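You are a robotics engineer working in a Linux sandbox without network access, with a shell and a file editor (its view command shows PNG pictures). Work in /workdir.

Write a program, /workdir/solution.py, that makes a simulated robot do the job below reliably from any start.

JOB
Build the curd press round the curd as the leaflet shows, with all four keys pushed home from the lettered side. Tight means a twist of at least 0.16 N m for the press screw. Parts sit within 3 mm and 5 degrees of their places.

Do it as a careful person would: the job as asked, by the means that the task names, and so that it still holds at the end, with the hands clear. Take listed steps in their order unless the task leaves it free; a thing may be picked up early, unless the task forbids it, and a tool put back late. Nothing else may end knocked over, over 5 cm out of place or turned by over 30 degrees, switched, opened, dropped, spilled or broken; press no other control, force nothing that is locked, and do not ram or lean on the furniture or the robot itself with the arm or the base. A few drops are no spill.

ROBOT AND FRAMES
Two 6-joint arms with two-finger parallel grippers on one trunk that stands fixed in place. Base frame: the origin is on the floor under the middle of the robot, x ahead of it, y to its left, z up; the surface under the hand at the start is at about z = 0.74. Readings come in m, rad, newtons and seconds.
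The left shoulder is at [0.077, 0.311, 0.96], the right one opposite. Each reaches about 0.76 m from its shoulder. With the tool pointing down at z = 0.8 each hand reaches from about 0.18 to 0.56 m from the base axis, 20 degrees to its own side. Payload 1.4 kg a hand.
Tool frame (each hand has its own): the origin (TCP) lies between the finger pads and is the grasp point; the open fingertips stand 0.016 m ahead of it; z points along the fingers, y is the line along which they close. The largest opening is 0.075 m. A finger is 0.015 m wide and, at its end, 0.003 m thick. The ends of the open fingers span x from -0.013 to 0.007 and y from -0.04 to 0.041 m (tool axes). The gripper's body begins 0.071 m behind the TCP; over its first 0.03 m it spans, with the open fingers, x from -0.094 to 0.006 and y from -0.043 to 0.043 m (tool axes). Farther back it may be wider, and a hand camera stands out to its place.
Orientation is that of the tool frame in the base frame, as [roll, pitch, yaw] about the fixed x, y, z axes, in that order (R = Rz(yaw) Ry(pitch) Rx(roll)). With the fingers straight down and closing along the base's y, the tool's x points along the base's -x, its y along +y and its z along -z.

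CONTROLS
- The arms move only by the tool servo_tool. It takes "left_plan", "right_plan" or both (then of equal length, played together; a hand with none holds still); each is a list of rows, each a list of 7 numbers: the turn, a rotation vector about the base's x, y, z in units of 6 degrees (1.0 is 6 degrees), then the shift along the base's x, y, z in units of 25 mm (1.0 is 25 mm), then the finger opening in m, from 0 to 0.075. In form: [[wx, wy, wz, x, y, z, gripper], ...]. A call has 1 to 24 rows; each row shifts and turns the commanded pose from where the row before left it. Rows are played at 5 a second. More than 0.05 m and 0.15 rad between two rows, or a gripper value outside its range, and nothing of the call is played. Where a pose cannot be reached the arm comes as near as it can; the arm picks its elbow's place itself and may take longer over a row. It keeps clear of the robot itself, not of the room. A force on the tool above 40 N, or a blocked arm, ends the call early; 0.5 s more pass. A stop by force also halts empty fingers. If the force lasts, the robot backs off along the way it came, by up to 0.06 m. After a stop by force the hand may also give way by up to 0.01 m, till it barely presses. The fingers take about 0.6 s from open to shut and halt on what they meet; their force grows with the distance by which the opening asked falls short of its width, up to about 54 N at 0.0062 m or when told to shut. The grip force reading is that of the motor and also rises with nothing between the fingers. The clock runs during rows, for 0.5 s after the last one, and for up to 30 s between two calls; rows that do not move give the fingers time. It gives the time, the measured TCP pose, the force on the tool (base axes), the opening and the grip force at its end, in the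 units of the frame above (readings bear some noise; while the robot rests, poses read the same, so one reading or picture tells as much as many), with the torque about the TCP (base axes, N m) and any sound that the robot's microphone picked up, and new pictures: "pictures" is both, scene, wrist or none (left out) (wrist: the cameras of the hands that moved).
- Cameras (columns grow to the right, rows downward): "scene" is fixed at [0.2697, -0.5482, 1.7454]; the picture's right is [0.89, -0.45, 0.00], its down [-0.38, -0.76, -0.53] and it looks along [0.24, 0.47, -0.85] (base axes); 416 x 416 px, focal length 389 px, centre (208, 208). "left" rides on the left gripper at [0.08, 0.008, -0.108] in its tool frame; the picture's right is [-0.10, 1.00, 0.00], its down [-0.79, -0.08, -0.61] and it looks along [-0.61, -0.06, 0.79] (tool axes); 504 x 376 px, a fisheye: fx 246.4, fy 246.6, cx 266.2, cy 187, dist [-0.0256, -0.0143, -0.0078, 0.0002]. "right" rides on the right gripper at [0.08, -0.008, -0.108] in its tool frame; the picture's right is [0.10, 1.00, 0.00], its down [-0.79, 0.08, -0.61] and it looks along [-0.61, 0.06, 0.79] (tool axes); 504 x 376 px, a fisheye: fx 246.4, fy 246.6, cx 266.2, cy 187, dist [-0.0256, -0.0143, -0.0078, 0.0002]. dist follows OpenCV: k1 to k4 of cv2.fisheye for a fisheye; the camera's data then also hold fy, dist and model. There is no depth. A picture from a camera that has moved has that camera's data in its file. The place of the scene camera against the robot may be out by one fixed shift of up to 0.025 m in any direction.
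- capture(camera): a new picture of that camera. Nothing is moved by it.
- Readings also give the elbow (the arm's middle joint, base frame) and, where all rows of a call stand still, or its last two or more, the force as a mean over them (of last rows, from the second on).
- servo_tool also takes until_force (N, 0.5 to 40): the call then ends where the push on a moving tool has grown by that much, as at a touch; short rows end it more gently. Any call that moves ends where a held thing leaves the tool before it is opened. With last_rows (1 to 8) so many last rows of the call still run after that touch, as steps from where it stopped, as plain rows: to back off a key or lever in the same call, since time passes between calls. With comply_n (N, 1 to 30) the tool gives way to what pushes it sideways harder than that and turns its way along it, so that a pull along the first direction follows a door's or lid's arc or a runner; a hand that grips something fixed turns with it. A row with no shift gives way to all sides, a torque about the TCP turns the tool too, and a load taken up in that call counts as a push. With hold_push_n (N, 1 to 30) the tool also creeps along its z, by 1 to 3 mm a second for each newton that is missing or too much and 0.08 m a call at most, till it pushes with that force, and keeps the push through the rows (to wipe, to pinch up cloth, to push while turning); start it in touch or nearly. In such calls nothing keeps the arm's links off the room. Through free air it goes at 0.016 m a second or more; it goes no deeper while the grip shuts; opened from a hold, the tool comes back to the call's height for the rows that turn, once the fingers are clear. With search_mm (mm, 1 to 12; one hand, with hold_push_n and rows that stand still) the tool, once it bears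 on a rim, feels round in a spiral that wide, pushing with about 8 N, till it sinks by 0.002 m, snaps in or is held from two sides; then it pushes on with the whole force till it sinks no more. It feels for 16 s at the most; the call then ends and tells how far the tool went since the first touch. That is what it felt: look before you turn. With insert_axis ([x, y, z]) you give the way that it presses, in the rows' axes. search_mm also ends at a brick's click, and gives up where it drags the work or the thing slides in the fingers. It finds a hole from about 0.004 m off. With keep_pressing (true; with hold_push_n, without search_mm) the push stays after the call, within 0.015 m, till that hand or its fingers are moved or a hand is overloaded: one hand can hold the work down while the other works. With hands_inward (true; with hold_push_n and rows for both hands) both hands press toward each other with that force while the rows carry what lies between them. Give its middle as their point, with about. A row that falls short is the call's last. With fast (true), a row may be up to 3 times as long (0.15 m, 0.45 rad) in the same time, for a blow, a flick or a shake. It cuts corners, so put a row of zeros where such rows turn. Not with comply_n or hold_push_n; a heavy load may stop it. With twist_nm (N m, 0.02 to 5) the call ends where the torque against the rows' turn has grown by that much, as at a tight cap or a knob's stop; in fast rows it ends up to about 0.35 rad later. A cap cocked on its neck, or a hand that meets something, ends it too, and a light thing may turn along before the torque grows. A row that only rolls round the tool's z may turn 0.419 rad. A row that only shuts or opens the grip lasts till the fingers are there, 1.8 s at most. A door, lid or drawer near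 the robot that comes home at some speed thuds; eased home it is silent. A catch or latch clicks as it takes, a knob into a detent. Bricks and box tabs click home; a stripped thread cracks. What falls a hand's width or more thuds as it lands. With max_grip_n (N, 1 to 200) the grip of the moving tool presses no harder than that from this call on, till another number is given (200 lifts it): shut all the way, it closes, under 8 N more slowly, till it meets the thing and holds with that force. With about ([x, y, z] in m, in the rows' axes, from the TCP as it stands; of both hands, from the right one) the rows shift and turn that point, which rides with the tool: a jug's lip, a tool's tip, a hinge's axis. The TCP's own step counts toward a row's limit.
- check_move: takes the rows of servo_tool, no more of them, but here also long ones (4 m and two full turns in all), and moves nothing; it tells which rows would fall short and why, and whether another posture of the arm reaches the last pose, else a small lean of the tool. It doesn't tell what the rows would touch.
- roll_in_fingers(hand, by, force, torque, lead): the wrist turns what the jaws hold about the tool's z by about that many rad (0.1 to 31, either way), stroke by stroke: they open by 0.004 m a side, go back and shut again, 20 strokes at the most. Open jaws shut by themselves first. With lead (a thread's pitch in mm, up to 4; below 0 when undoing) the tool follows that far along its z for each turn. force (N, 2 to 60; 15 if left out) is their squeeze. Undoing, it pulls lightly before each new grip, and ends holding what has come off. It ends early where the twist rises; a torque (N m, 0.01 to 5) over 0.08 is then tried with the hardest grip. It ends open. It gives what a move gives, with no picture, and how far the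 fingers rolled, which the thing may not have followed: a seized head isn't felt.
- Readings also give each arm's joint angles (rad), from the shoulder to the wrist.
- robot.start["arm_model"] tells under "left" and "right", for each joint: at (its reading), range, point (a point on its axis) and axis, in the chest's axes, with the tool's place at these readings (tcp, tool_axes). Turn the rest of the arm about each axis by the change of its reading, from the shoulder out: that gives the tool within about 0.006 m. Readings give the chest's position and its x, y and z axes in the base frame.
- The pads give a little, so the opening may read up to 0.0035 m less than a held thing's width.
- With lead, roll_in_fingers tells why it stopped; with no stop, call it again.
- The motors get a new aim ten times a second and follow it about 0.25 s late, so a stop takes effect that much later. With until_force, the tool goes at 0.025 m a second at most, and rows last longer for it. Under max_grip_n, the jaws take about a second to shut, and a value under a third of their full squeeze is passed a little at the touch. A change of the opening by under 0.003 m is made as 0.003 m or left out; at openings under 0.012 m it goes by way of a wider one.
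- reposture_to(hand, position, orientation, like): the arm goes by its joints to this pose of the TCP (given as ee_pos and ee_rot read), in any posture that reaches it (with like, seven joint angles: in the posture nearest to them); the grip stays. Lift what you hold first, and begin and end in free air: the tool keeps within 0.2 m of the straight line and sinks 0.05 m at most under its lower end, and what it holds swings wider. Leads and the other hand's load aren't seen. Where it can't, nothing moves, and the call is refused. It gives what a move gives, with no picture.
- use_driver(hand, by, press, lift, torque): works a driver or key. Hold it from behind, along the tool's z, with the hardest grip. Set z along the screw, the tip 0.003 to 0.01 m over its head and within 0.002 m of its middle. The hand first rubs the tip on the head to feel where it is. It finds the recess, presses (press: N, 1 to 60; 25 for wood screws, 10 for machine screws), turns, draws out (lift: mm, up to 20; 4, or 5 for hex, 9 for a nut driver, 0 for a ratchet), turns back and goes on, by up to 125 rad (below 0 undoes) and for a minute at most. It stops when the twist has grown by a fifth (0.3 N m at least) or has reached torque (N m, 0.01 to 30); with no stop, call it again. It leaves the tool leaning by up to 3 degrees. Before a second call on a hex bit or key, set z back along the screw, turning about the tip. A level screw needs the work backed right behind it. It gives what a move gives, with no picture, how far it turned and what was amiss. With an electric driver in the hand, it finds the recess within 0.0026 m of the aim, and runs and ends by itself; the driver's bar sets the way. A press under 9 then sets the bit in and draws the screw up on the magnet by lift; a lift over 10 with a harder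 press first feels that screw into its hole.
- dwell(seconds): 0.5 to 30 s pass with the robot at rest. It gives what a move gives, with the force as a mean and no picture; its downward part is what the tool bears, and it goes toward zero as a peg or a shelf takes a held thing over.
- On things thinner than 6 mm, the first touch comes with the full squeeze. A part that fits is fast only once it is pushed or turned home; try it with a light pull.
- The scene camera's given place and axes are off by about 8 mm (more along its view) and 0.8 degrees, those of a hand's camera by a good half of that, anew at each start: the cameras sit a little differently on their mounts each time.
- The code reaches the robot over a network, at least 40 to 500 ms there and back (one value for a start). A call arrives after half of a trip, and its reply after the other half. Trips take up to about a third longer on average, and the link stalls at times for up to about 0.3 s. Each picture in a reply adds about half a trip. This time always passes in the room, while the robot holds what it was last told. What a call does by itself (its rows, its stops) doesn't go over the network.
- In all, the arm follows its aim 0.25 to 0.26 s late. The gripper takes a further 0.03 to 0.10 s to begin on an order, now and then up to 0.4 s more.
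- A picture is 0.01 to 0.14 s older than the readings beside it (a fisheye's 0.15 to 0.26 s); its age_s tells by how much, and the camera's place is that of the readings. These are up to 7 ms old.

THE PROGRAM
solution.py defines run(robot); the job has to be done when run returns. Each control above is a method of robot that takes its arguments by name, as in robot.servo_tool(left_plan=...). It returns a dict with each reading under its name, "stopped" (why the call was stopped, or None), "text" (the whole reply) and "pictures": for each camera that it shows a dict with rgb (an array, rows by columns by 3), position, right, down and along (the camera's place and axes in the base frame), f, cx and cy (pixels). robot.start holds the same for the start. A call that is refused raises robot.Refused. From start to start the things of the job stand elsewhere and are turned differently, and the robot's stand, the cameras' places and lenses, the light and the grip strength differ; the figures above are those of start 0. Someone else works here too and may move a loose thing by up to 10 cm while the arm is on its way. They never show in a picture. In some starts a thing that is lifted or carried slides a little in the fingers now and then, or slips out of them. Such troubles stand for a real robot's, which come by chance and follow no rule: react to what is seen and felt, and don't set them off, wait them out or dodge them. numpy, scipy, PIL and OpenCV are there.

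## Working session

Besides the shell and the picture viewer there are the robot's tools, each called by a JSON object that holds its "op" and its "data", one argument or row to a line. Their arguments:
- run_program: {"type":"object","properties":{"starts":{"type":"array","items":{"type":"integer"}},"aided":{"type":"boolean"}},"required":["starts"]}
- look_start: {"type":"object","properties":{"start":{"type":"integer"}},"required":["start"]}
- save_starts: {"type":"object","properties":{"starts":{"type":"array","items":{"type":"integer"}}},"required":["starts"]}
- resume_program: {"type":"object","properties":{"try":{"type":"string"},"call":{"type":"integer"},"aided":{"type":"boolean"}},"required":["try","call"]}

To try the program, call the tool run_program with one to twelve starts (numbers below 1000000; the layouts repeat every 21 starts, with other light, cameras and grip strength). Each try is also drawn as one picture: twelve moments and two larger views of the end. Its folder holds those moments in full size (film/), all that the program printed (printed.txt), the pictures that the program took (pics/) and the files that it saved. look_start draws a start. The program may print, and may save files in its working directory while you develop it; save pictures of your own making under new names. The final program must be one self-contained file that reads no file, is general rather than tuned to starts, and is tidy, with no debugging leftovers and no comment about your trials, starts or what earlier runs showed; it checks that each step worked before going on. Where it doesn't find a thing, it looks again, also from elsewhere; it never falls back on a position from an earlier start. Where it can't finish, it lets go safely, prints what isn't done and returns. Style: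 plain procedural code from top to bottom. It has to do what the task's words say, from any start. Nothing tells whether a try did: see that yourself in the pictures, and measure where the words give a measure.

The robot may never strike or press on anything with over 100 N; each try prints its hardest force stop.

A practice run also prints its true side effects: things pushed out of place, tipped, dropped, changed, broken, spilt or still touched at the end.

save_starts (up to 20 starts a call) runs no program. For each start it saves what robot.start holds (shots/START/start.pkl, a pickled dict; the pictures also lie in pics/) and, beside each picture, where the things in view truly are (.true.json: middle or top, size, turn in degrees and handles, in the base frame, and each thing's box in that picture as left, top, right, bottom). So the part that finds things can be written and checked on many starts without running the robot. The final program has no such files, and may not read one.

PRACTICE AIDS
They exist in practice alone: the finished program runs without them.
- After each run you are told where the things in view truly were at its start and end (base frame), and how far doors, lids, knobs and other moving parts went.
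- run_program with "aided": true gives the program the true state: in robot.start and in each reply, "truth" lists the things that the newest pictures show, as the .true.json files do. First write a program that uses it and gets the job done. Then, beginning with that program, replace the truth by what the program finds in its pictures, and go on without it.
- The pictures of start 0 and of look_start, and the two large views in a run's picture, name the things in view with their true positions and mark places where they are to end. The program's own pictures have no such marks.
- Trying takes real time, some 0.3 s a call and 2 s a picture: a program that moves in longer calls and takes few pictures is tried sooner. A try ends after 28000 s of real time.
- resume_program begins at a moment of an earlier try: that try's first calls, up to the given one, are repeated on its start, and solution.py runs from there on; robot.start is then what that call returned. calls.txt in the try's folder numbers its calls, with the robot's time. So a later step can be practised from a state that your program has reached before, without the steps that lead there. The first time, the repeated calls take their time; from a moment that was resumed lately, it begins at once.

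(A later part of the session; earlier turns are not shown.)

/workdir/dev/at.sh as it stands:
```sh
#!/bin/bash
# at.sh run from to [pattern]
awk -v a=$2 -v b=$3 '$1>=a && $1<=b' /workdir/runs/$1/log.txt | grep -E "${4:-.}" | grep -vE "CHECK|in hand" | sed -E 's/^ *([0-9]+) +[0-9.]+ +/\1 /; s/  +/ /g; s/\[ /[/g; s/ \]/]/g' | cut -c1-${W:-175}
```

{"op": "run_program", "data": {
  "starts": [4,27,35,45,52,53,54,55,57,58,59,60],
  "aided": true
}}

```text
start 4: the program ran to its end; ended at 1867 s after 854 calls; force stops 0; side effects: none; picture: runs/027_start4/film.png
truly, at the start (base frame, m): press base middle [0.512, -0.022, 0.762], turned -85.0 degrees; drain plate middle [0.469, 0.373, 0.755], turned 4.0 degrees; curd block middle [0.361, 0.361, 0.77], turned -95.0 degrees; grooved board middle [0.61, 0.352, 0.787], turned -89.0 degrees; end board middle [0.613, 0.197, 0.781], turned -89.0 degrees; press upright middle [0.546, -0.303, 0.763], turned 96.0 degrees; grooved board middle [0.555, 0.351, 0.787], turned -89.0 degrees; end board middle [0.558, 0.196, 0.781], turned -89.0 degrees; press upright middle [0.494, -0.301, 0.763], turned 96.0 degrees; long key middle [0.422, -0.219, 0.758], turned -92.0 degrees; long key middle [0.42, -0.269, 0.758], turned -92.0 degrees; short key middle [0.395, -0.318, 0.758], turned -92.0 degrees; short key middle [0.393, -0.368, 0.758], turned -92.0 degrees; press follower middle [0.492, 0.213, 0.765], turned -66.0 degrees; thrust pad middle [0.398, 0.168, 0.759], turned -49.0 degrees; press beam middle [0.601, -0.342, 0.761], turned -92.0 degrees
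truly, at the end (base frame, m): press base middle [0.417, 0.023, 0.762], turned -15.0 degrees; curd block middle [0.417, 0.023, 0.813], turned -15.0 degrees; grooved board middle [0.427, 0.06, 0.81], turned 165.0 degrees; end board middle [0.369, 0.037, 0.816], turned -104.0 degrees; press upright middle [0.321, 0.048, 0.841], turned -15.0 degrees; grooved board middle [0.408, -0.013, 0.81], turned -15.0 degrees; end board middle [0.466, 0.01, 0.816], turned -104.0 degrees; press upright middle [0.514, -0.002, 0.841], turned -15.0 degrees; long key middle [0.313, 0.017, 0.766], turned -15.0 degrees; long key middle [0.506, -0.034, 0.766], turned -15.0 degrees; short key middle [0.318, 0.039, 0.911], turned -15.0 degrees; short key middle [0.511, -0.012, 0.911], turned -15.0 degrees; press follower middle [0.418, 0.024, 0.848], turned 165.0 degrees; thrust pad middle [0.418, 0.024, 0.866], turned 116.0 degrees; press beam middle [0.417, 0.023, 0.896], turned -15.0 degrees; press screw middle [0.417, 0.023, 0.909], turned 164.0 degrees
ba40 pl51 cu51 si60 si104 en76 en70 fo55 pa61 up68 up61 lo150 lo83 be80 sh156 sh87 sc75 sh22 calls 854 t 1867 real 5037

start 27: the program ran to its end; ended at 1777 s after 796 calls; force stops 0; side effects: none; picture: runs/027_start27/film.png
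truly, at the start (base frame, m): press base middle [0.572, -0.02, 0.762], turned 7.0 degrees; drain plate middle [0.481, 0.382, 0.755], turned 85.0 degrees; curd block middle [0.365, 0.367, 0.77], turned -144.0 degrees; grooved board middle [0.59, 0.3, 0.787], turned -90.0 degrees; end board middle [0.59, 0.145, 0.781], turned -90.0 degrees; press upright middle [0.551, -0.371, 0.763], turned 93.0 degrees; grooved board middle [0.535, 0.3, 0.787], turned -90.0 degrees; end board middle [0.535, 0.145, 0.781], turned -90.0 degrees; press upright middle [0.499, -0.366, 0.763], turned 93.0 degrees; long key middle [0.432, -0.28, 0.758], turned -96.0 degrees; long key middle [0.427, -0.329, 0.758], turned -96.0 degrees; short key middle [0.399, -0.377, 0.758], turned -96.0 degrees; short key middle [0.394, -0.427, 0.758], turned -96.0 degrees; press follower middle [0.438, 0.113, 0.765], turned -7.0 degrees; press beam middle [0.604, -0.413, 0.761], turned -96.0 degrees; press screw middle [0.38, -0.504, 0.782], turned 44.0 degrees
truly, at the end (base frame, m): press base middle [0.416, -0.024, 0.762], turned -16.0 degrees; grooved board middle [0.426, 0.013, 0.81], turned 164.0 degrees; end board middle [0.368, -0.009, 0.816], turned -105.0 degrees; press upright middle [0.32, 0.003, 0.841], turned -16.0 degrees; grooved board middle [0.406, -0.06, 0.81], turned -16.0 degrees; end board middle [0.465, -0.037, 0.816], turned -105.0 degrees; press upright middle [0.512, -0.051, 0.841], turned -16.0 degrees; long key middle [0.311, -0.028, 0.766], turned -16.0 degrees; long key middle [0.503, -0.083, 0.766], turned -16.0 degrees; short key middle [0.317, -0.007, 0.911], turned -16.0 degrees; short key middle [0.509, -0.062, 0.911], turned -16.0 degrees; press follower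 middle [0.416, -0.023, 0.848], turned 164.0 degrees; thrust pad middle [0.416, -0.023, 0.866], turned 173.0 degrees; press beam middle [0.416, -0.024, 0.896], turned -16.0 degrees; press screw middle [0.416, -0.024, 0.909], turned -150.0 degrees; frame parts board middle [0.493, -0.402, 0.755], turned -96.0 degrees
ba43 pl55 cu42 si56 si57 en70 en76 fo56 pa114 up63 up66 lo87 lo94 be58 sh193 sh86 sc70 calls 796 t 1777 real 4995

start 35: the program ran to its end; ended at 1980 s after 845 calls; force stops 0; side effects: none; picture: runs/027_start35/film.png
truly, at the start (base frame, m): press base middle [0.476, 0.005, 0.762], turned 168.0 degrees; drain plate middle [0.446, 0.417, 0.755], turned -77.0 degrees; curd block middle [0.361, 0.459, 0.77], turned -87.0 degrees; grooved board middle [0.576, 0.413, 0.787], turned -86.0 degrees; end board middle [0.587, 0.258, 0.781], turned -86.0 degrees; press upright middle [0.535, -0.239, 0.763], turned 98.0 degrees; grooved board middle [0.521, 0.409, 0.787], turned -86.0 degrees; end board middle [0.532, 0.254, 0.781], turned -86.0 degrees; press upright middle [0.483, -0.239, 0.763], turned 98.0 degrees; long key middle [0.408, -0.16, 0.758], turned -90.0 degrees; long key middle [0.408, -0.21, 0.758], turned -90.0 degrees; short key middle [0.385, -0.26, 0.758], turned -90.0 degrees; short key middle [0.385, -0.31, 0.758], turned -90.0 degrees; press follower middle [0.439, 0.288, 0.765], turned 75.0 degrees; press beam middle [0.624, -0.373, 0.76], turned 95.0 degrees; press screw middle [0.361, -0.388, 0.762], turned 24.0 degrees
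truly, at the end (base frame, m): press base middle [0.431, 0.001, 0.762], turned -15.0 degrees; grooved board middle [0.441, 0.037, 0.81], turned 165.0 degrees; end board middle [0.383, 0.014, 0.816], turned -105.0 degrees; press upright middle [0.335, 0.026, 0.841], turned -15.0 degrees; grooved board middle [0.422, -0.036, 0.81], turned -15.0 degrees; end board middle [0.48, -0.012, 0.816], turned -105.0 degrees; press upright middle [0.528, -0.025, 0.841], turned -15.0 degrees; long key middle [0.327, -0.005, 0.766], turned -15.0 degrees; long key middle [0.52, -0.057, 0.766], turned -15.0 degrees; short key middle [0.332, 0.017, 0.911], turned -15.0 degrees; short key middle [0.525, -0.036, 0.911], turned -16.0 degrees; press follower middle [0.431, 0.001, 0.848], turned 165.0 degrees; thrust pad middle [0.431, 0.001, 0.866], turned -71.0 degrees; press beam middle [0.431, 0.001, 0.896], turned 165.0 degrees; press screw middle [0.431, 0.001, 0.909], turned 166.0 degrees; mould parts board middle [0.471, 0.34, 0.752], turned -86.0 degrees
ba106 pl64 cu47 si62 si59 en108 en79 fo54 pa119 up76 up72 lo125 lo83 be70 sh93 sh92 sc80 sh18 sh26 calls 845 t 1980 real 5348

start 45: the program ran to its end; ended at 2013 s after 823 calls; force stops 0; side effects: none; picture: runs/027_start45/film.png
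truly, at the start (base frame, m): press base middle [0.533, 0.044, 0.762], turned 18.0 degrees; drain plate middle [0.468, 0.42, 0.755], turned -90.0 degrees; curd block middle [0.328, 0.397, 0.767], turned -85.0 degrees; grooved board middle [0.59, 0.4, 0.787], turned -90.0 degrees; end board middle [0.59, 0.245, 0.781], turned -90.0 degrees; press upright middle [0.551, -0.288, 0.763], turned 90.0 degrees; grooved board middle [0.535, 0.4, 0.787], turned -90.0 degrees; end board middle [0.535, 0.245, 0.781], turned -90.0 degrees; press upright middle [0.5, -0.282, 0.763], turned 90.0 degrees; long key middle [0.435, -0.194, 0.758], turned -97.0 degrees; long key middle [0.429, -0.243, 0.758], turned -97.0 degrees; short key middle [0.4, -0.29, 0.758], turned -97.0 degrees; short key middle [0.394, -0.34, 0.758], turned -97.0 degrees; press follower middle [0.451, 0.193, 0.765], turned 180.0 degrees; thrust pad middle [0.65, 0.291, 0.749], turned -91.0 degrees; press beam middle [0.603, -0.331, 0.761], turned -97.0 degrees
truly, at the end (base frame, m): press base middle [0.42, 0.02, 0.762], turned -19.0 degrees; grooved board middle [0.432, 0.056, 0.81], turned 161.0 degrees; end board middle [0.373, 0.038, 0.816], turned -109.0 degrees; press upright middle [0.326, 0.053, 0.841], turned -19.0 degrees; grooved board middle [0.408, -0.015, 0.81], turned -19.0 degrees; end board middle [0.468, 0.004, 0.816], turned -109.0 degrees; press upright middle [0.515, -0.012, 0.841], turned -20.0 degrees; long key middle [0.315, 0.023, 0.766], turned -19.0 degrees; long key middle [0.504, -0.043, 0.766], turned -19.0 degrees; short key middle [0.323, 0.043, 0.911], turned -18.0 degrees; short key middle [0.512, -0.023, 0.911], turned -18.0 degrees; press follower middle [0.419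, 0.02, 0.848], turned -19.0 degrees; thrust pad middle [0.42, 0.02, 0.866], turned -147.0 degrees; press beam middle [0.42, 0.02, 0.896], turned 161.0 degrees; press screw middle [0.42, 0.02, 0.909], turned 161.0 degrees; mould parts board middle [0.48, 0.335, 0.752], turned -90.0 degrees
ba38 pl60 cu62 si62 si62 en77 en91 fo76 pa137 up83 up84 lo105 lo98 be84 sh95 sh92 sc137 calls 823 t 2013 real 5463

start 52: the program ran to its end; ended at 1808 s after 887 calls; force stops 0; side effects: none; picture: runs/027_start52/film.png
truly, at the start (base frame, m): press base middle [0.501, -0.039, 0.762], turned -15.0 degrees; drain plate middle [0.437, 0.379, 0.755], turned -74.0 degrees; curd block middle [0.328, 0.369, 0.767], turned -95.0 degrees; grooved board middle [0.59, 0.35, 0.787], turned -90.0 degrees; end board middle [0.59, 0.195, 0.781], turned -90.0 degrees; press upright middle [0.534, -0.295, 0.763], turned 96.0 degrees; grooved board middle [0.535, 0.35, 0.787], turned -90.0 degrees; end board middle [0.535, 0.195, 0.781], turned -90.0 degrees; press upright middle [0.482, -0.292, 0.763], turned 96.0 degrees; long key middle [0.412, -0.21, 0.758], turned -93.0 degrees; long key middle [0.409, -0.26, 0.758], turned -93.0 degrees; short key middle [0.384, -0.308, 0.758], turned -93.0 degrees; short key middle [0.381, -0.358, 0.758], turned -93.0 degrees; press follower middle [0.645, 0.149, 0.761], turned 95.0 degrees; thrust pad middle [0.394, 0.174, 0.759], turned -148.0 degrees; press beam middle [0.59, -0.334, 0.761], turned -93.0 degrees
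truly, at the end (base frame, m): press base middle [0.429, 0.003, 0.762], turned -14.0 degrees; grooved board middle [0.438, 0.04, 0.81], turned 166.0 degrees; end board middle [0.38, 0.016, 0.816], turned -104.0 degrees; press upright middle [0.332, 0.027, 0.841], turned -14.0 degrees; grooved board middle [0.42, -0.033, 0.81], turned -14.0 degrees; end board middle [0.478, -0.008, 0.816], turned -104.0 degrees; press upright middle [0.526, -0.021, 0.841], turned -14.0 degrees; long key middle [0.324, -0.004, 0.766], turned -14.0 degrees; long key middle [0.518, -0.052, 0.766], turned -14.0 degrees; short key middle [0.329, 0.016, 0.911], turned -15.0 degrees; short key middle [0.523, -0.031, 0.911], turned -14.0 degrees; press follower middle [0.428, 0.004, 0.848], turned 166.0 degrees; thrust pad middle [0.429, 0.004, 0.866], turned -163.0 degrees; press beam middle [0.429, 0.003, 0.896], turned 166.0 degrees; press screw middle [0.429, 0.003, 0.909], turned 76.0 degrees; frame parts board middle [0.478, -0.328, 0.755], turned -93.0 degrees
ba32 pl50 cu43 si54 si54 en69 en71 fo75 pa56 up122 up64 lo79 lo76 be72 sh90 sh77 sc79 sh24 sh22 calls 887 t 1808 real 5059

start 53: the program ran to its end; ended at 2014 s after 838 calls; force stops 0; side effects: none; picture: runs/027_start53/film.png
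truly, at the start (base frame, m): press base middle [0.433, -0.081, 0.762], turned -164.0 degrees; drain plate middle [0.468, 0.32, 0.755], turned -90.0 degrees; curd block middle [0.346, 0.393, 0.768], turned 107.0 degrees; grooved board middle [0.59, 0.3, 0.787], turned -90.0 degrees; end board middle [0.59, 0.145, 0.781], turned -90.0 degrees; press upright middle [0.536, -0.36, 0.763], turned 86.0 degrees; grooved board middle [0.535, 0.3, 0.787], turned -90.0 degrees; end board middle [0.535, 0.145, 0.781], turned -90.0 degrees; press upright middle [0.486, -0.347, 0.763], turned 86.0 degrees; long key middle [0.432, -0.253, 0.758], turned -104.0 degrees; long key middle [0.42, -0.301, 0.758], turned -104.0 degrees; short key middle [0.385, -0.344, 0.758], turned -104.0 degrees; short key middle [0.373, -0.392, 0.758], turned -104.0 degrees; press follower middle [0.468, 0.195, 0.765], turned -90.0 degrees; thrust pad middle [0.641, 0.271, 0.749], turned 92.0 degrees; press beam middle [0.582, -0.409, 0.761], turned -104.0 degrees
truly, at the end (base frame, m): press base middle [0.418, -0.013, 0.762], turned -17.0 degrees; grooved board middle [0.428, 0.023, 0.81], turned 164.0 degrees; end board middle [0.37, 0.002, 0.816], turned -106.0 degrees; press upright middle [0.322, 0.015, 0.841], turned -17.0 degrees; grooved board middle [0.407, -0.049, 0.81], turned -16.0 degrees; end board middle [0.466, -0.027, 0.816], turned -106.0 degrees; press upright middle [0.514, -0.041, 0.841], turned -17.0 degrees; long key middle [0.313, -0.016, 0.766], turned -16.0 degrees; long key middle [0.505, -0.073, 0.766], turned -16.0 degrees; short key middle [0.319, 0.005, 0.911], turned -16.0 degrees; short key middle [0.511, -0.051, 0.911], turned -17.0 degrees; press follower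 middle [0.418, -0.012, 0.848], turned 164.0 degrees; thrust pad middle [0.418, -0.012, 0.866], turned -78.0 degrees; press beam middle [0.418, -0.013, 0.896], turned 163.0 degrees; press screw middle [0.418, -0.013, 0.909], turned 28.0 degrees; frame parts board middle [0.475, -0.381, 0.755], turned -104.0 degrees
ba57 pl60 cu53 si65 si69 en80 en96 fo64 pa132 up89 up78 lo136 lo94 be88 sh98 sh95 sc72 sh33 sh16 calls 838 t 2014 real 5396

start 54: the program ran to its end; ended at 2222 s after 990 calls; force stops 0; side effects: none; picture: runs/027_start54/film.png
truly, at the start (base frame, m): press base middle [0.523, 0.059, 0.762], turned -165.0 degrees; drain plate middle [0.408, 0.432, 0.755], turned -96.0 degrees; curd block middle [0.281, 0.44, 0.77], turned 13.0 degrees; grooved board middle [0.528, 0.399, 0.787], turned -96.0 degrees; end board middle [0.511, 0.245, 0.781], turned -96.0 degrees; press upright middle [0.478, -0.256, 0.763], turned 109.0 degrees; grooved board middle [0.473, 0.405, 0.787], turned -96.0 degrees; end board middle [0.457, 0.251, 0.781], turned -96.0 degrees; press upright middle [0.426, -0.258, 0.763], turned 109.0 degrees; long key middle [0.348, -0.182, 0.758], turned -88.0 degrees; long key middle [0.35, -0.232, 0.758], turned -88.0 degrees; short key middle [0.329, -0.283, 0.758], turned -88.0 degrees; short key middle [0.331, -0.333, 0.758], turned -88.0 degrees; press follower middle [0.311, 0.333, 0.765], turned -117.0 degrees; thrust pad middle [0.566, 0.193, 0.749], turned 85.0 degrees; press beam middle [0.536, -0.29, 0.761], turned -88.0 degrees
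truly, at the end (base frame, m): press base middle [0.421, 0.001, 0.762], turned -15.0 degrees; curd block middle [0.42, 0.001, 0.813], turned -16.0 degrees; grooved board middle [0.43, 0.038, 0.81], turned 165.0 degrees; end board middle [0.373, 0.016, 0.816], turned 75.0 degrees; press upright middle [0.324, 0.028, 0.841], turned -15.0 degrees; grooved board middle [0.411, -0.035, 0.81], turned -16.0 degrees; end board middle [0.469, -0.011, 0.816], turned 75.0 degrees; press upright middle [0.517, -0.025, 0.841], turned -16.0 degrees; long key middle [0.316, -0.003, 0.766], turned -15.0 degrees; long key middle [0.508, -0.057, 0.766], turned -16.0 degrees; short key middle [0.514, -0.036, 0.911], turned -15.0 degrees; short key middle [0.322, 0.018, 0.911], turned -14.0 degrees; press follower middle [0.42, 0.003, 0.848], turned -15.0 degrees; thrust pad middle [0.42, 0.003, 0.866], turned -168.0 degrees; press beam middle [0.421, 0.001, 0.896], turned 165.0 degrees; press screw middle [0.421, 0.001, 0.909], turned 165.0 degrees
ba93 pl55 cu43 si56 si57 en74 en90 fo99 pa228 up154 up68 lo90 lo103 be71 sh124 sh103 sc170 sh17 sh24 calls 990 t 2222 real 5993

start 55: the program ran to its end; ended at 1807 s after 815 calls; force stops 0; side effects: none; picture: runs/027_start55/film.png
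truly, at the start (base frame, m): press base middle [0.522, 0.031, 0.762], turned 103.0 degrees; drain plate middle [0.418, 0.42, 0.755], turned -90.0 degrees; curd block middle [0.319, 0.465, 0.77], turned -104.0 degrees; grooved board middle [0.54, 0.4, 0.787], turned -90.0 degrees; end board middle [0.54, 0.245, 0.781], turned -90.0 degrees; press upright middle [0.485, -0.239, 0.763], turned 104.0 degrees; grooved board middle [0.485, 0.4, 0.787], turned -90.0 degrees; end board middle [0.485, 0.245, 0.781], turned -90.0 degrees; press upright middle [0.433, -0.239, 0.763], turned 104.0 degrees; long key middle [0.358, -0.16, 0.758], turned -90.0 degrees; long key middle [0.358, -0.21, 0.758], turned -90.0 degrees; short key middle [0.335, -0.26, 0.758], turned -90.0 degrees; short key middle [0.335, -0.31, 0.758], turned -90.0 degrees; press follower middle [0.411, 0.272, 0.765], turned 127.0 degrees; thrust pad middle [0.328, 0.211, 0.759], turned -152.0 degrees; press beam middle [0.542, -0.275, 0.761], turned -90.0 degrees
truly, at the end (base frame, m): press base middle [0.418, 0.002, 0.762], turned -15.0 degrees; grooved board middle [0.427, 0.038, 0.81], turned 165.0 degrees; end board middle [0.369, 0.015, 0.816], turned -104.0 degrees; press upright middle [0.321, 0.027, 0.841], turned -15.0 degrees; grooved board middle [0.408, -0.034, 0.81], turned -15.0 degrees; end board middle [0.466, -0.011, 0.816], turned 75.0 degrees; press upright middle [0.514, -0.024, 0.841], turned -15.0 degrees; long key middle [0.313, -0.004, 0.766], turned -14.0 degrees; long key middle [0.506, -0.055, 0.766], turned -14.0 degrees; short key middle [0.318, 0.017, 0.911], turned -15.0 degrees; short key middle [0.512, -0.033, 0.911], turned -15.0 degrees; press follower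 middle [0.417, 0.003, 0.848], turned -15.0 degrees; thrust pad middle [0.418, 0.003, 0.866], turned -166.0 degrees; press beam middle [0.417, 0.002, 0.896], turned 165.0 degrees; press screw middle [0.417, 0.002, 0.909], turned 125.0 degrees; mould parts board middle [0.43, 0.335, 0.752], turned -90.0 degrees
ba43 pl56 cu40 si56 si54 en82 en77 fo55 pa58 up119 up64 lo83 lo86 be80 sh120 sh77 sc102 sh22 calls 815 t 1807 real 4845

start 57: the program ran to its end; ended at 1790 s after 891 calls; force stops 0; side effects: none; picture: runs/027_start57/film.png
truly, at the start (base frame, m): press base middle [0.509, -0.06, 0.762], turned 6.0 degrees; drain plate middle [0.462, 0.383, 0.755], turned -88.0 degrees; curd block middle [0.357, 0.401, 0.77], turned -85.0 degrees; grooved board middle [0.584, 0.367, 0.787], turned -88.0 degrees; end board middle [0.589, 0.212, 0.781], turned -88.0 degrees; press upright middle [0.522, -0.3, 0.763], turned 111.0 degrees; grooved board middle [0.529, 0.365, 0.787], turned -88.0 degrees; end board middle [0.534, 0.21, 0.781], turned -88.0 degrees; press upright middle [0.471, -0.309, 0.763], turned 111.0 degrees; long key middle [0.384, -0.243, 0.758], turned -80.0 degrees; long key middle [0.392, -0.293, 0.758], turned -80.0 degrees; short key middle [0.378, -0.346, 0.758], turned -80.0 degrees; short key middle [0.386, -0.395, 0.758], turned -80.0 degrees; press follower middle [0.463, 0.217, 0.765], turned -43.0 degrees; thrust pad middle [0.384, 0.297, 0.759], turned -106.0 degrees; press beam middle [0.584, -0.326, 0.761], turned -80.0 degrees
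truly, at the end (base frame, m): press base middle [0.417, 0.01, 0.762], turned -13.0 degrees; grooved board middle [0.425, 0.046, 0.81], turned 167.0 degrees; end board middle [0.368, 0.022, 0.816], turned 77.0 degrees; press upright middle [0.32, 0.032, 0.841], turned -13.0 degrees; grooved board middle [0.409, -0.027, 0.81], turned -14.0 degrees; end board middle [0.466, -0.002, 0.816], turned 77.0 degrees; press upright middle [0.514, -0.013, 0.841], turned -14.0 degrees; long key middle [0.312, 0.001, 0.766], turned -13.0 degrees; long key middle [0.507, -0.045, 0.766], turned -13.0 degrees; short key middle [0.512, -0.024, 0.911], turned -14.0 degrees; short key middle [0.317, 0.023, 0.911], turned -13.0 degrees; press follower middle [0.417, 0.01, 0.848], turned -14.0 degrees; thrust pad middle [0.417, 0.01, 0.866], turned -122.0 degrees; press beam middle [0.417, 0.01, 0.896], turned -13.0 degrees; press screw middle [0.417, 0.01, 0.909], turned 122.0 degrees; frame parts board middle [0.474, -0.345, 0.755], turned -80.0 degrees
ba40 pl47 cu91 si64 si78 en74 en118 fo46 pa67 up69 up98 lo81 lo85 be74 sh77 sh78 sc66 sh23 sh23 calls 891 t 1790 real 4971

start 58: the program ran to its end; ended at 1561 s after 772 calls; force stops 0; side effects: none; picture: runs/027_start58/film.png
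truly, at the start (base frame, m): press base middle [0.474, -0.009, 0.762], turned -89.0 degrees; drain plate middle [0.3, 0.26, 0.755], turned 156.0 degrees; curd block middle [0.322, 0.405, 0.77], turned 74.0 degrees; grooved board middle [0.539, 0.358, 0.787], turned -89.0 degrees; end board middle [0.542, 0.203, 0.781], turned -89.0 degrees; press upright middle [0.473, -0.272, 0.763], turned 102.0 degrees; grooved board middle [0.484, 0.357, 0.787], turned -89.0 degrees; end board middle [0.487, 0.202, 0.781], turned -89.0 degrees; press upright middle [0.421, -0.273, 0.763], turned 102.0 degrees; long key middle [0.345, -0.196, 0.758], turned -89.0 degrees; long key middle [0.346, -0.246, 0.758], turned -89.0 degrees; short key middle [0.324, -0.296, 0.758], turned -89.0 degrees; short key middle [0.325, -0.346, 0.758], turned -89.0 degrees; press follower middle [0.419, 0.251, 0.765], turned -89.0 degrees; thrust pad middle [0.412, 0.172, 0.759], turned -166.0 degrees; press beam middle [0.557, -0.353, 0.761], turned -99.0 degrees
truly, at the end (base frame, m): press base middle [0.412, 0.0, 0.762], turned -14.0 degrees; curd block middle [0.412, 0.0, 0.813], turned -14.0 degrees; grooved board middle [0.421, 0.037, 0.81], turned 166.0 degrees; end board middle [0.364, 0.014, 0.816], turned -104.0 degrees; press upright middle [0.316, 0.025, 0.841], turned -15.0 degrees; grooved board middle [0.402, -0.036, 0.81], turned -14.0 degrees; end board middle [0.461, -0.011, 0.816], turned -104.0 degrees; press upright middle [0.509, -0.024, 0.841], turned -14.0 degrees; long key middle [0.307, -0.006, 0.766], turned -15.0 degrees; long key middle [0.501, -0.056, 0.766], turned -14.0 degrees; short key middle [0.506, -0.035, 0.911], turned -15.0 degrees; short key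 middle [0.313, 0.015, 0.911], turned -15.0 degrees; press follower middle [0.412, 0.002, 0.848], turned 166.0 degrees; thrust pad middle [0.412, 0.002, 0.866], turned -1.0 degrees; press beam middle [0.413, 0.0, 0.896], turned 165.0 degrees; press screw middle [0.413, 0.0, 0.909], turned 117.0 degrees
ba32 pl43 cu38 si52 si51 en63 en78 fo51 pa54 up64 up55 lo86 lo73 be67 sh127 sh81 sc61 calls 772 t 1561 real 4464

start 59: the program ran to its end; ended at 1720 s after 842 calls; force stops 0; side effects: none; picture: runs/027_start59/film.png
truly, at the start (base frame, m): press base middle [0.497, -0.082, 0.762], turned -29.0 degrees; drain plate middle [0.453, 0.371, 0.755], turned -85.0 degrees; curd block middle [0.366, 0.359, 0.77], turned 6.0 degrees; grooved board middle [0.609, 0.3, 0.787], turned -88.0 degrees; end board middle [0.614, 0.145, 0.781], turned -88.0 degrees; press upright middle [0.54, -0.362, 0.763], turned 89.0 degrees; grooved board middle [0.554, 0.298, 0.787], turned -88.0 degrees; end board middle [0.559, 0.143, 0.781], turned -88.0 degrees; press upright middle [0.488, -0.36, 0.763], turned 89.0 degrees; long key middle [0.416, -0.279, 0.758], turned -92.0 degrees; long key middle [0.414, -0.329, 0.758], turned -92.0 degrees; short key middle [0.39, -0.378, 0.758], turned -92.0 degrees; short key middle [0.388, -0.428, 0.758], turned -92.0 degrees; press follower middle [0.49, 0.191, 0.765], turned -88.0 degrees; thrust pad middle [0.402, 0.108, 0.759], turned -8.0 degrees; press beam middle [0.536, -0.504, 0.761], turned 171.0 degrees
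truly, at the end (base frame, m): press base middle [0.428, -0.014, 0.762], turned -13.0 degrees; grooved board middle [0.436, 0.023, 0.81], turned 167.0 degrees; end board middle [0.379, -0.002, 0.816], turned -102.0 degrees; press upright middle [0.33, 0.008, 0.841], turned -14.0 degrees; grooved board middle [0.419, -0.051, 0.81], turned -13.0 degrees; end board middle [0.476, -0.026, 0.816], turned -102.0 degrees; press upright middle [0.525, -0.036, 0.841], turned -13.0 degrees; long key middle [0.323, -0.023, 0.766], turned -13.0 degrees; long key middle [0.517, -0.069, 0.766], turned -13.0 degrees; short key middle [0.328, -0.001, 0.911], turned -13.0 degrees; short key middle [0.522, -0.048, 0.911], turned -13.0 degrees; press follower middle [0.428, -0.013, 0.848], turned 167.0 degrees; thrust pad middle [0.428, -0.013, 0.866], turned -21.0 degrees; press beam middle [0.428, -0.014, 0.896], turned 167.0 degrees; press screw middle [0.428, -0.014, 0.909], turned 77.0 degrees; frame parts board middle [0.484, -0.396, 0.755], turned -92.0 degrees
ba38 pl45 cu36 si58 si58 en76 en74 fo89 pa50 up122 up77 lo87 lo72 be66 sh80 sh74 sc80 sh21 sh22 calls 842 t 1720 real 4798

start 60: the program ran to its end; ended at 1590 s after 733 calls; force stops 0; side effects: none; picture: runs/027_start60/film.png
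truly, at the start (base frame, m): press base middle [0.516, 0.077, 0.762], turned 37.0 degrees; drain plate middle [0.507, 0.465, 0.755], turned -90.0 degrees; curd block middle [0.381, 0.36, 0.77], turned -78.0 degrees; grooved board middle [0.629, 0.445, 0.787], turned -90.0 degrees; end board middle [0.629, 0.29, 0.781], turned -90.0 degrees; press upright middle [0.58, -0.215, 0.763], turned 97.0 degrees; grooved board middle [0.574, 0.445, 0.787], turned -90.0 degrees; end board middle [0.574, 0.29, 0.781], turned -90.0 degrees; press upright middle [0.528, -0.209, 0.763], turned 97.0 degrees; long key middle [0.463, -0.122, 0.758], turned -97.0 degrees; long key middle [0.457, -0.172, 0.758], turned -97.0 degrees; short key middle [0.428, -0.219, 0.758], turned -97.0 degrees; short key middle [0.423, -0.268, 0.758], turned -97.0 degrees; press follower middle [0.48, 0.338, 0.765], turned -3.0 degrees; thrust pad middle [0.52, 0.255, 0.759], turned -10.0 degrees; press beam middle [0.632, -0.258, 0.761], turned -97.0 degrees
truly, at the end (base frame, m): press base middle [0.463, -0.003, 0.762], turned -10.0 degrees; grooved board middle [0.469, 0.034, 0.81], turned 170.0 degrees; end board middle [0.414, 0.006, 0.816], turned 81.0 degrees; press upright middle [0.365, 0.013, 0.841], turned -10.0 degrees; grooved board middle [0.457, -0.04, 0.81], turned -10.0 degrees; end board middle [0.512, -0.011, 0.816], turned -100.0 degrees; press upright middle [0.562, -0.021, 0.841], turned -10.0 degrees; long key middle [0.359, -0.018, 0.766], turned -10.0 degrees; long key middle [0.556, -0.053, 0.766], turned -10.0 degrees; short key middle [0.363, 0.004, 0.911], turned -10.0 degrees; short key middle [0.56, -0.031, 0.911], turned -10.0 degrees; press follower middle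 [0.462, -0.002, 0.848], turned 170.0 degrees; thrust pad middle [0.462, -0.001, 0.866], turned -21.0 degrees; press beam middle [0.463, -0.004, 0.896], turned 170.0 degrees; press screw middle [0.458, -0.198, 0.765], turned -166.0 degrees; mould parts board middle [0.516, 0.385, 0.752], turned -95.0 degrees
[728] The press is not finished: the screw could not be put in its place. Not in place: screw. The screw is not tight.
ba36 pl54 cu67 si124 si94 en120 en82 fo57 pa60 up149 up82 lo92 lo91 be78 sh86 sh88 sc149 calls 733 t 1590 real 4441
```

```bash
cd /workdir; ls runs/027_start60 | grep -v ck_; for s in 4 27 35 45 52 53 54 55 57 58 59 60; do echo "== $s"; grep -E "PRINT|EXAMINE|STOPPED|fits False" runs/027_start$s/log.txt | cut -c1-150; done; grep FAIL tmp/f1.txt; wc -l tmp/f1.txt
```

```text
calls.txt
film
film.png
log.txt
pics
printed.txt
solution.py
v
== 4
  99  203.6 fits False foot [-0.6  0.3  0.4] rot [-1.5 -1.  -2.4] [0.77 0.82] -> foot [-0.6  0.3  0.4] rot [-1.5 -1.  -2.4]
  99  203.6 EXAMINE
 142  300.4 STOPPED stopped in row 5 (left hand): the held thing left the tool; the commanded pose is now the measured one
 144  303.7 PRINT Trying again: the side board slipped out of the fingers
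 152  327.1 PRINT Trying again: the side board lies otherwise than was thought
 559 1158.8 fits False foot [-1.  11.1 -0.1] rot [-1.8  1.2 -1. ] [] -> foot [-1.  11.1 -0.1] rot [-1.8  1.2 -1. ]
 559 1158.8 EXAMINE
 563 1169.6 fits False foot [-1.1 11.1 -0.1] rot [-1.9  1.5 -0.9] [] -> foot [-1.1 11.1 -0.1] rot [-1.9  1.5 -0.9]
 563 1169.6 PRINT Trying again: the short key has not stayed in its place
 840 1828.2 STOPPED stopped in row 5 (left hand): the held thing left the tool; the commanded pose is now the measured one
== 27
 500 1018.0 PRINT Trying again: the short key is not where it was
 782 1738.8 STOPPED stopped in row 4 (right hand): the held thing left the tool; the commanded pose is now the measured one
== 35
 833 1945.3 STOPPED stopped in row 5 (right hand): the held thing left the tool; the commanded pose is now the measured one
== 45
 240  542.0 PRINT Trying again: the follower lies otherwise than was thought
 808 1969.4 STOPPED stopped in row 4 (left hand): the held thing left the tool; the commanded pose is now the measured one
== 52
 235  446.7 PRINT Trying again: the follower is not where it was
 304  585.7 PRINT Trying again: the upright is not where it was
 643 1300.9 STOPPED stopped in row 1 (right hand): the held thing left the tool; the commanded pose is now the measured one
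 644 1302.1 PRINT Trying again: the right arm was stopped: stopped in row 1 (right hand): the held thing left the tool; the commanded pose is now the 
 650 1313.8 STOPPED stopped in row 1 (right hand): the held thing left the tool; the commanded pose is now the measured one
 651 1315.0 PRINT Trying again: the right arm was stopped: stopped in row 1 (right hand): the held thing left the tool; the commanded pose is now the 
 666 1355.2 STOPPED stopped in row 1 (right hand): the held thing left the tool; the commanded pose is now the measured one
 667 1356.4 PRINT Trying again: the right arm was stopped: stopped in row 1 (right hand): the held thing left the tool; the commanded pose is now the 
 675 1374.7 STOPPED stopped in row 5 (right hand): the held thing left the tool; the commanded pose is now the measured one
 693 1405.4 STOPPED stopped in row 1 (right hand): the held thing left the tool; the commanded pose is now the measured one
 694 1406.6 PRINT Trying again: the right arm was stopped: stopped in row 1 (right hand): the held thing left the tool; the commanded pose is now the 
 701 1424.5 STOPPED stopped in row 5 (right hand): the held thing left the tool; the commanded pose is now the measured one
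 721 1457.5 STOPPED stopped in row 5 (right hand): the held thing left the tool; the commanded pose is now the measured one
 740 1488.6 STOPPED stopped in row 1 (right hand): the held thing left the tool; the commanded pose is now the measured one
 741 1489.8 PRINT Trying again: the right arm was stopped: stopped in row 1 (right hand): the held thing left the tool; the commanded pose is now the 
 865 1752.0 STOPPED stopped in row 5 (right hand): the held thing left the tool; the commanded pose is now the measured one
== 53
 826 1977.7 STOPPED stopped in row 5 (right hand): the held thing left the tool; the commanded pose is now the measured one
== 54
 285  581.5 PRINT Trying again: the other arm is in the way of the left one
 287  591.0 PRINT Trying again: the left arm is held up
 542 1178.9 PRINT Trying again: the long key is not where it was
 728 1594.6 PRINT Trying again: the screw is not where it was
 975 2180.4 STOPPED stopped in row 5 (left hand): the held thing left the tool; the commanded pose is now the measured one
== 55
 587 1249.5 PRINT Trying again: the screw lies otherwise than was thought
 592 1260.6 PRINT Trying again: the screw is not where it was
 779 1724.8 STOPPED stopped in row 5 (right hand): the held thing left the tool; the commanded pose is now the measured one
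 793 1751.3 STOPPED stopped in row 5 (right hand): the held thing left the tool; the commanded pose is now the measured one
== 57
  98  197.2 fits False foot [ 2.5 -0.   0.7] rot [-0.7 -0.4  2.6] [0.71 0.76] -> foot [ 2.5 -0.   0.7] rot [-0.7 -0.4  2.6]
  98  197.2 EXAMINE
 102  203.8 fits False foot [2.7 0.3 0.2] rot [-0.2 -0.3  2.7] [0.46 0.54] -> foot [2.7 0.3 0.2] rot [-0.2 -0.3  2.7]
 102  203.8 PRINT Trying again: the curd has not stayed in its place
 259  481.8 PRINT Trying again: the fingers do not get round the end board
 419  786.3 STOPPED stopped in row 5 (right hand): the held thing left the tool; the commanded pose is now the measured one
 421  789.2 PRINT Trying again: the upright slipped out of the fingers
 453  852.9 PRINT Trying again: the right arm is held up
 453  852.9 EXAMINE
 878 1756.5 STOPPED stopped in row 4 (left hand): the held thing left the tool; the commanded pose is now the measured one
== 58
 758 1522.4 STOPPED stopped in row 5 (left hand): the held thing left the tool; the commanded pose is now the measured one
== 59
 244  469.3 PRINT Trying again: the follower is not where it was
 829 1688.4 STOPPED stopped in row 5 (right hand): the held thing left the tool; the commanded pose is now the measured one
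== 60
 130  285.1 STOPPED stopped in row 5 (left hand): the held thing left the tool; the commanded pose is now the measured one
 132  288.4 PRINT Trying again: the side board slipped out of the fingers
 680 1447.2 STOPPED stopped in row 5 (right hand): the held thing left the tool; the commanded pose is now the measured one
 682 1450.7 PRINT Trying again: the screw slipped out of the fingers
 707 1528.8 PRINT Trying again: the right arm is held up
 710 1535.0 PRINT Trying again: the right arm is held up
 713 1541.2 PRINT Trying again: the right arm is held up
 716 1547.6 PRINT Trying again: the right arm is held up
 719 1554.5 PRINT Trying again: the right arm is held up
 722 1560.7 PRINT Trying again: the right arm is held up
 725 1568.0 PRINT Trying again: the right arm is held up
 728 1575.4 PRINT Trying again: the right arm is held up
 728 1575.4 PRINT The press is not finished: the screw could not be put in its place. Not in place: screw. The screw is not tight.
 730 1584.7 PRINT Trying again: the right arm is held up
 731 1586.5 PRINT Trying again: the right arm is held up
 732 1588.1 PRINT Trying again: the right arm is held up
10 tmp/f1.txt
```

```bash
cd /workdir; W=170 dev/at.sh 027_start60 660 712
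```

```text
660 move r at [364. -29. 971.] len 45 err [0.1 0.5 -0.2] w 24.9
661 look r base 0.78/514/0 d0.5,0.1 | short 0.84/192/1 d0.7,0.7 T [-100.3 -16.2 126.1] est [-99.6 -17.8 126.8] tilt 92 yaw 0.0
662 look l base 0.93/237/1 d0.4,0.0 | short 0.75/131/3 d0.6,1.5 T [-100.3 -16.2 126.1] est [-99.5 -17.3 126.7] tilt 92 yaw 0.0
662 is_in True foot [-0.5 0. 0.4] rot [-1.3 -0.3 0.2]
662 fits True foot [-0.5 0. 0.4] rot [-1.3 -0.3 0.2] [] -> foot [-0.5 0. 0.4] rot [-1.3 -0.3 0.2]
664 move r at [366. -63. 925.] len 59 err [0.3 -1.2 2.3] w 0.0
665 look r base 0.97/287/2 d0.8,0.1 | short 0.75/217/1 d0.3,0.1 T [-100.3 -16.2 126.1] est [-99.4 -17.2 126.7] tilt 92 yaw 0.0
666 look l base 0.92/260/1 d0.1,0.0 | short 0.81/131/0 d0.1,0.2 T [-100.3 -16.2 126.1] est [-99.4 -17.2 126.7] tilt 92 yaw 0.0
667 push 1 foot [-0.1 19. 0.5] rot [0.3 -0.4 -0.2] toe [-0.1 19. 0.5] F [0. 0. 0.]
668 push 1 foot [1. 7.9 -0.7] rot [0.2 -0.3 -0.1] toe [1. 7.9 -0.7] F [0. 0. 0.]
669 push 1 foot [0.6 0.3 -2.1] rot [0.2 -0. -0.] toe [0.6 0.3 -2.1] F [0. 0. 0.]
670 poke 1 foot [-1.1 -5.4 3.5] rot [-1.3 0.3 -0.1] toe [-1.1 -5.4 3.5] F [0. -3. -0.]
671 move r at [367. -49. 921.] len 15 err [-0.4 0.8 -1.1] w 0.0
672 look r base 0.96/268/1 d0.9,0.0 | short 0.79/219/1 d0.5,0.8 T [-100.5 -9.2 126.1] est [-99.3 -10.2 126.8] tilt 92 yaw 0.0
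673 look l base 0.91/271/1 d0.5,0.0 | short 0.81/110/1 d0.1,0.6 T [-100.5 -9.3 126.1] est [-99.3 -10.2 126.7] tilt 92 yaw 0.0
673 is_in True foot [-0.4 -0.3 0.4] rot [-1.4 0. -0.4]
673 fits True foot [-0.4 -0.3 0.4] rot [-1.4 0. -0.4] [] -> foot [-0.4 -0.3 0.4] rot [-1.4 0. -0.4]
673 ===== 17 screw
673 plan screw right -0.67 direct pt [0. 4. 55.] lean 8 skew 0 seat [470. -1. 888.]
674 move r at [511. -327. 817.] len 331 err [-1.2 -0.3 0.9] w 69.5
675 look r screw 0.62/411/19 d3.5,5.3 T?
676 move r at [509. -327. 791.] len 27 err [0.8 0.2 1.] w 69.5
677 look r screw 0.66/463/16 d1.3,3.1 T?
678 move r at [505. -328. 773.] len 18 err [-0.6 -0.1 0.1] w 69.5
679 fingers r 0.0 -> 55.7 F 55.7 moved [-0.8 -0. 0.1]
680 STOPPED stopped in row 5 (right hand): the held thing left the tool; the commanded pose is now the measured one
681 fingers r 65.0 -> 65.4 F 0.0 moved [-0.5 0. -0.6]
682 move r at [508. -319. 840.] len 45 err [-0.8 0.3 -1.8] w 65.4
682 move r at [508. -319. 840.] len 25 err [4.1 8.8 41.4] w 65.4
682 PRINT Trying again: the screw slipped out of the fingers
683 move r at [500. -312. 862.] len 25 err [-1.2 1.4 -0.9] w 75.0
684 look r right 0.86/638/12 d2.3,0.5 | base 0.71/227/10 d2.3,0.4 T?
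685 move r at [484. -392. 973.] len 138 err [0.4 0. 0.8] w 75.0
686 look r base 0.84/131/1 d0.7,0.1 T?
686 find screw True 0.64 [501. -336. 765.]
686 plan screw right -1.15 staging pt [0. 4. 55.] lean 3 skew 0 seat [475. -233. 762.]
687 move r at [521. -318. 822.] len 175 err [0.6 0.7 3.6] w 69.9
688 look r screw 0.66/403/3 d1.5,1.6 T?
689 move r at [519. -320. 792.] len 32 err [0.2 -0.3 1.] w 69.9
690 look r screw 0.63/476/1 d0.7,0.3 T?
691 move r at [517. -320. 772.] len 19 err [-1.1 0.2 -1.2] w 69.9
692 fingers r 0.0 -> 55.3 F 55.8 moved [0.5 -1. -0.1]
693 move r at [516. -322. 794.] len 25 err [-1. -0.2 -3.7] w 55.3
694 move r at [518. -322. 796.] len 4 err [0.5 -0.2 -1.1] w 55.3
695 fingers r 0.0 -> 55.3 F 56.2 moved [0.1 0.2 0.1]
696 look r screw 0.62/459/2 d1.4,1.0 T?
696 plan screw right -0.95 staging pt [0.11 1.5 55.57] lean 4 skew 0 seat [475. -233. 762.]
697 move r at [462. -181. 797.] len 151 err [1.3 0.6 3.3] w 55.3
698 look r screw 0.51/459/1 d0.3,0.6 T?
699 move r at [460. -182. 783.] len 13 err [-0.6 -0.4 -0.5] w 55.3
700 set_toe 2 foot [-0. 0. 0.6] rot [0. 0.2 0.1] toe [-0. 0. 0.6] F [0. 0. 0.]
701 rest_in 2 foot [0.1 0.1 0.7] rot [-0. 0.1 -0.] toe [0.1 0.1 0.7] F [0. 0. -1.5]
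702 fingers r 65.0 -> 65.2 F 0.0 moved [0.5 -0.3 -0.8]
703 move r at [463. -192. 814.] len 45 err [-0.7 -1.2 -3.4] w 65.2
704 look r screw 0.51/377/7 d5.9,15.8 T?
704 fits True foot [-1.6 2.1 -2.1] rot [-13.5 -4.5 -1.1] [] -> foot [-1.6 2.1 -2.1] rot [-13.5 -4.5 -1.1]
704 plan screw right -1.34 direct pt [0. 4. 55.] lean 14 skew 0 seat [469. -2. 888.]
705 move r at [456. -164. 816.] len 31 err [1.9 -2.1 2.4] w 70.1
706 look r screw 0.59/401/7 d1.9,1.3 T?
707 move r at [460. -164. 814.] len 29 err [3.6 4.7 25.9] w 69.7
707 PRINT Trying again: the right arm is held up
707 plan screw right -1.13 direct pt [0. 4. 55.] lean 15 skew 0 seat [469. -2. 888.]
708 move r at [458. -166. 813.] len 5 err [2.1 0.8 -2.3] w 70.1
709 look r screw 0.63/408/3 d0.7,0.2 T?
710 move r at [460. -164. 814.] len 25 err [3.4 6.2 24.9] w 69.7
710 PRINT Trying again: the right arm is held up
710 plan screw right -1.07 direct pt [0. 4. 55.] lean 15 skew 0 seat [469. -2. 888.]
711 move r at [459. -166. 812.] len 6 err [2.6 0.7 -2.9] w 70.1
712 look r screw 0.64/405/4 d0.8,0.3 T?
```

View /workdir/runs/027_start60/film.png

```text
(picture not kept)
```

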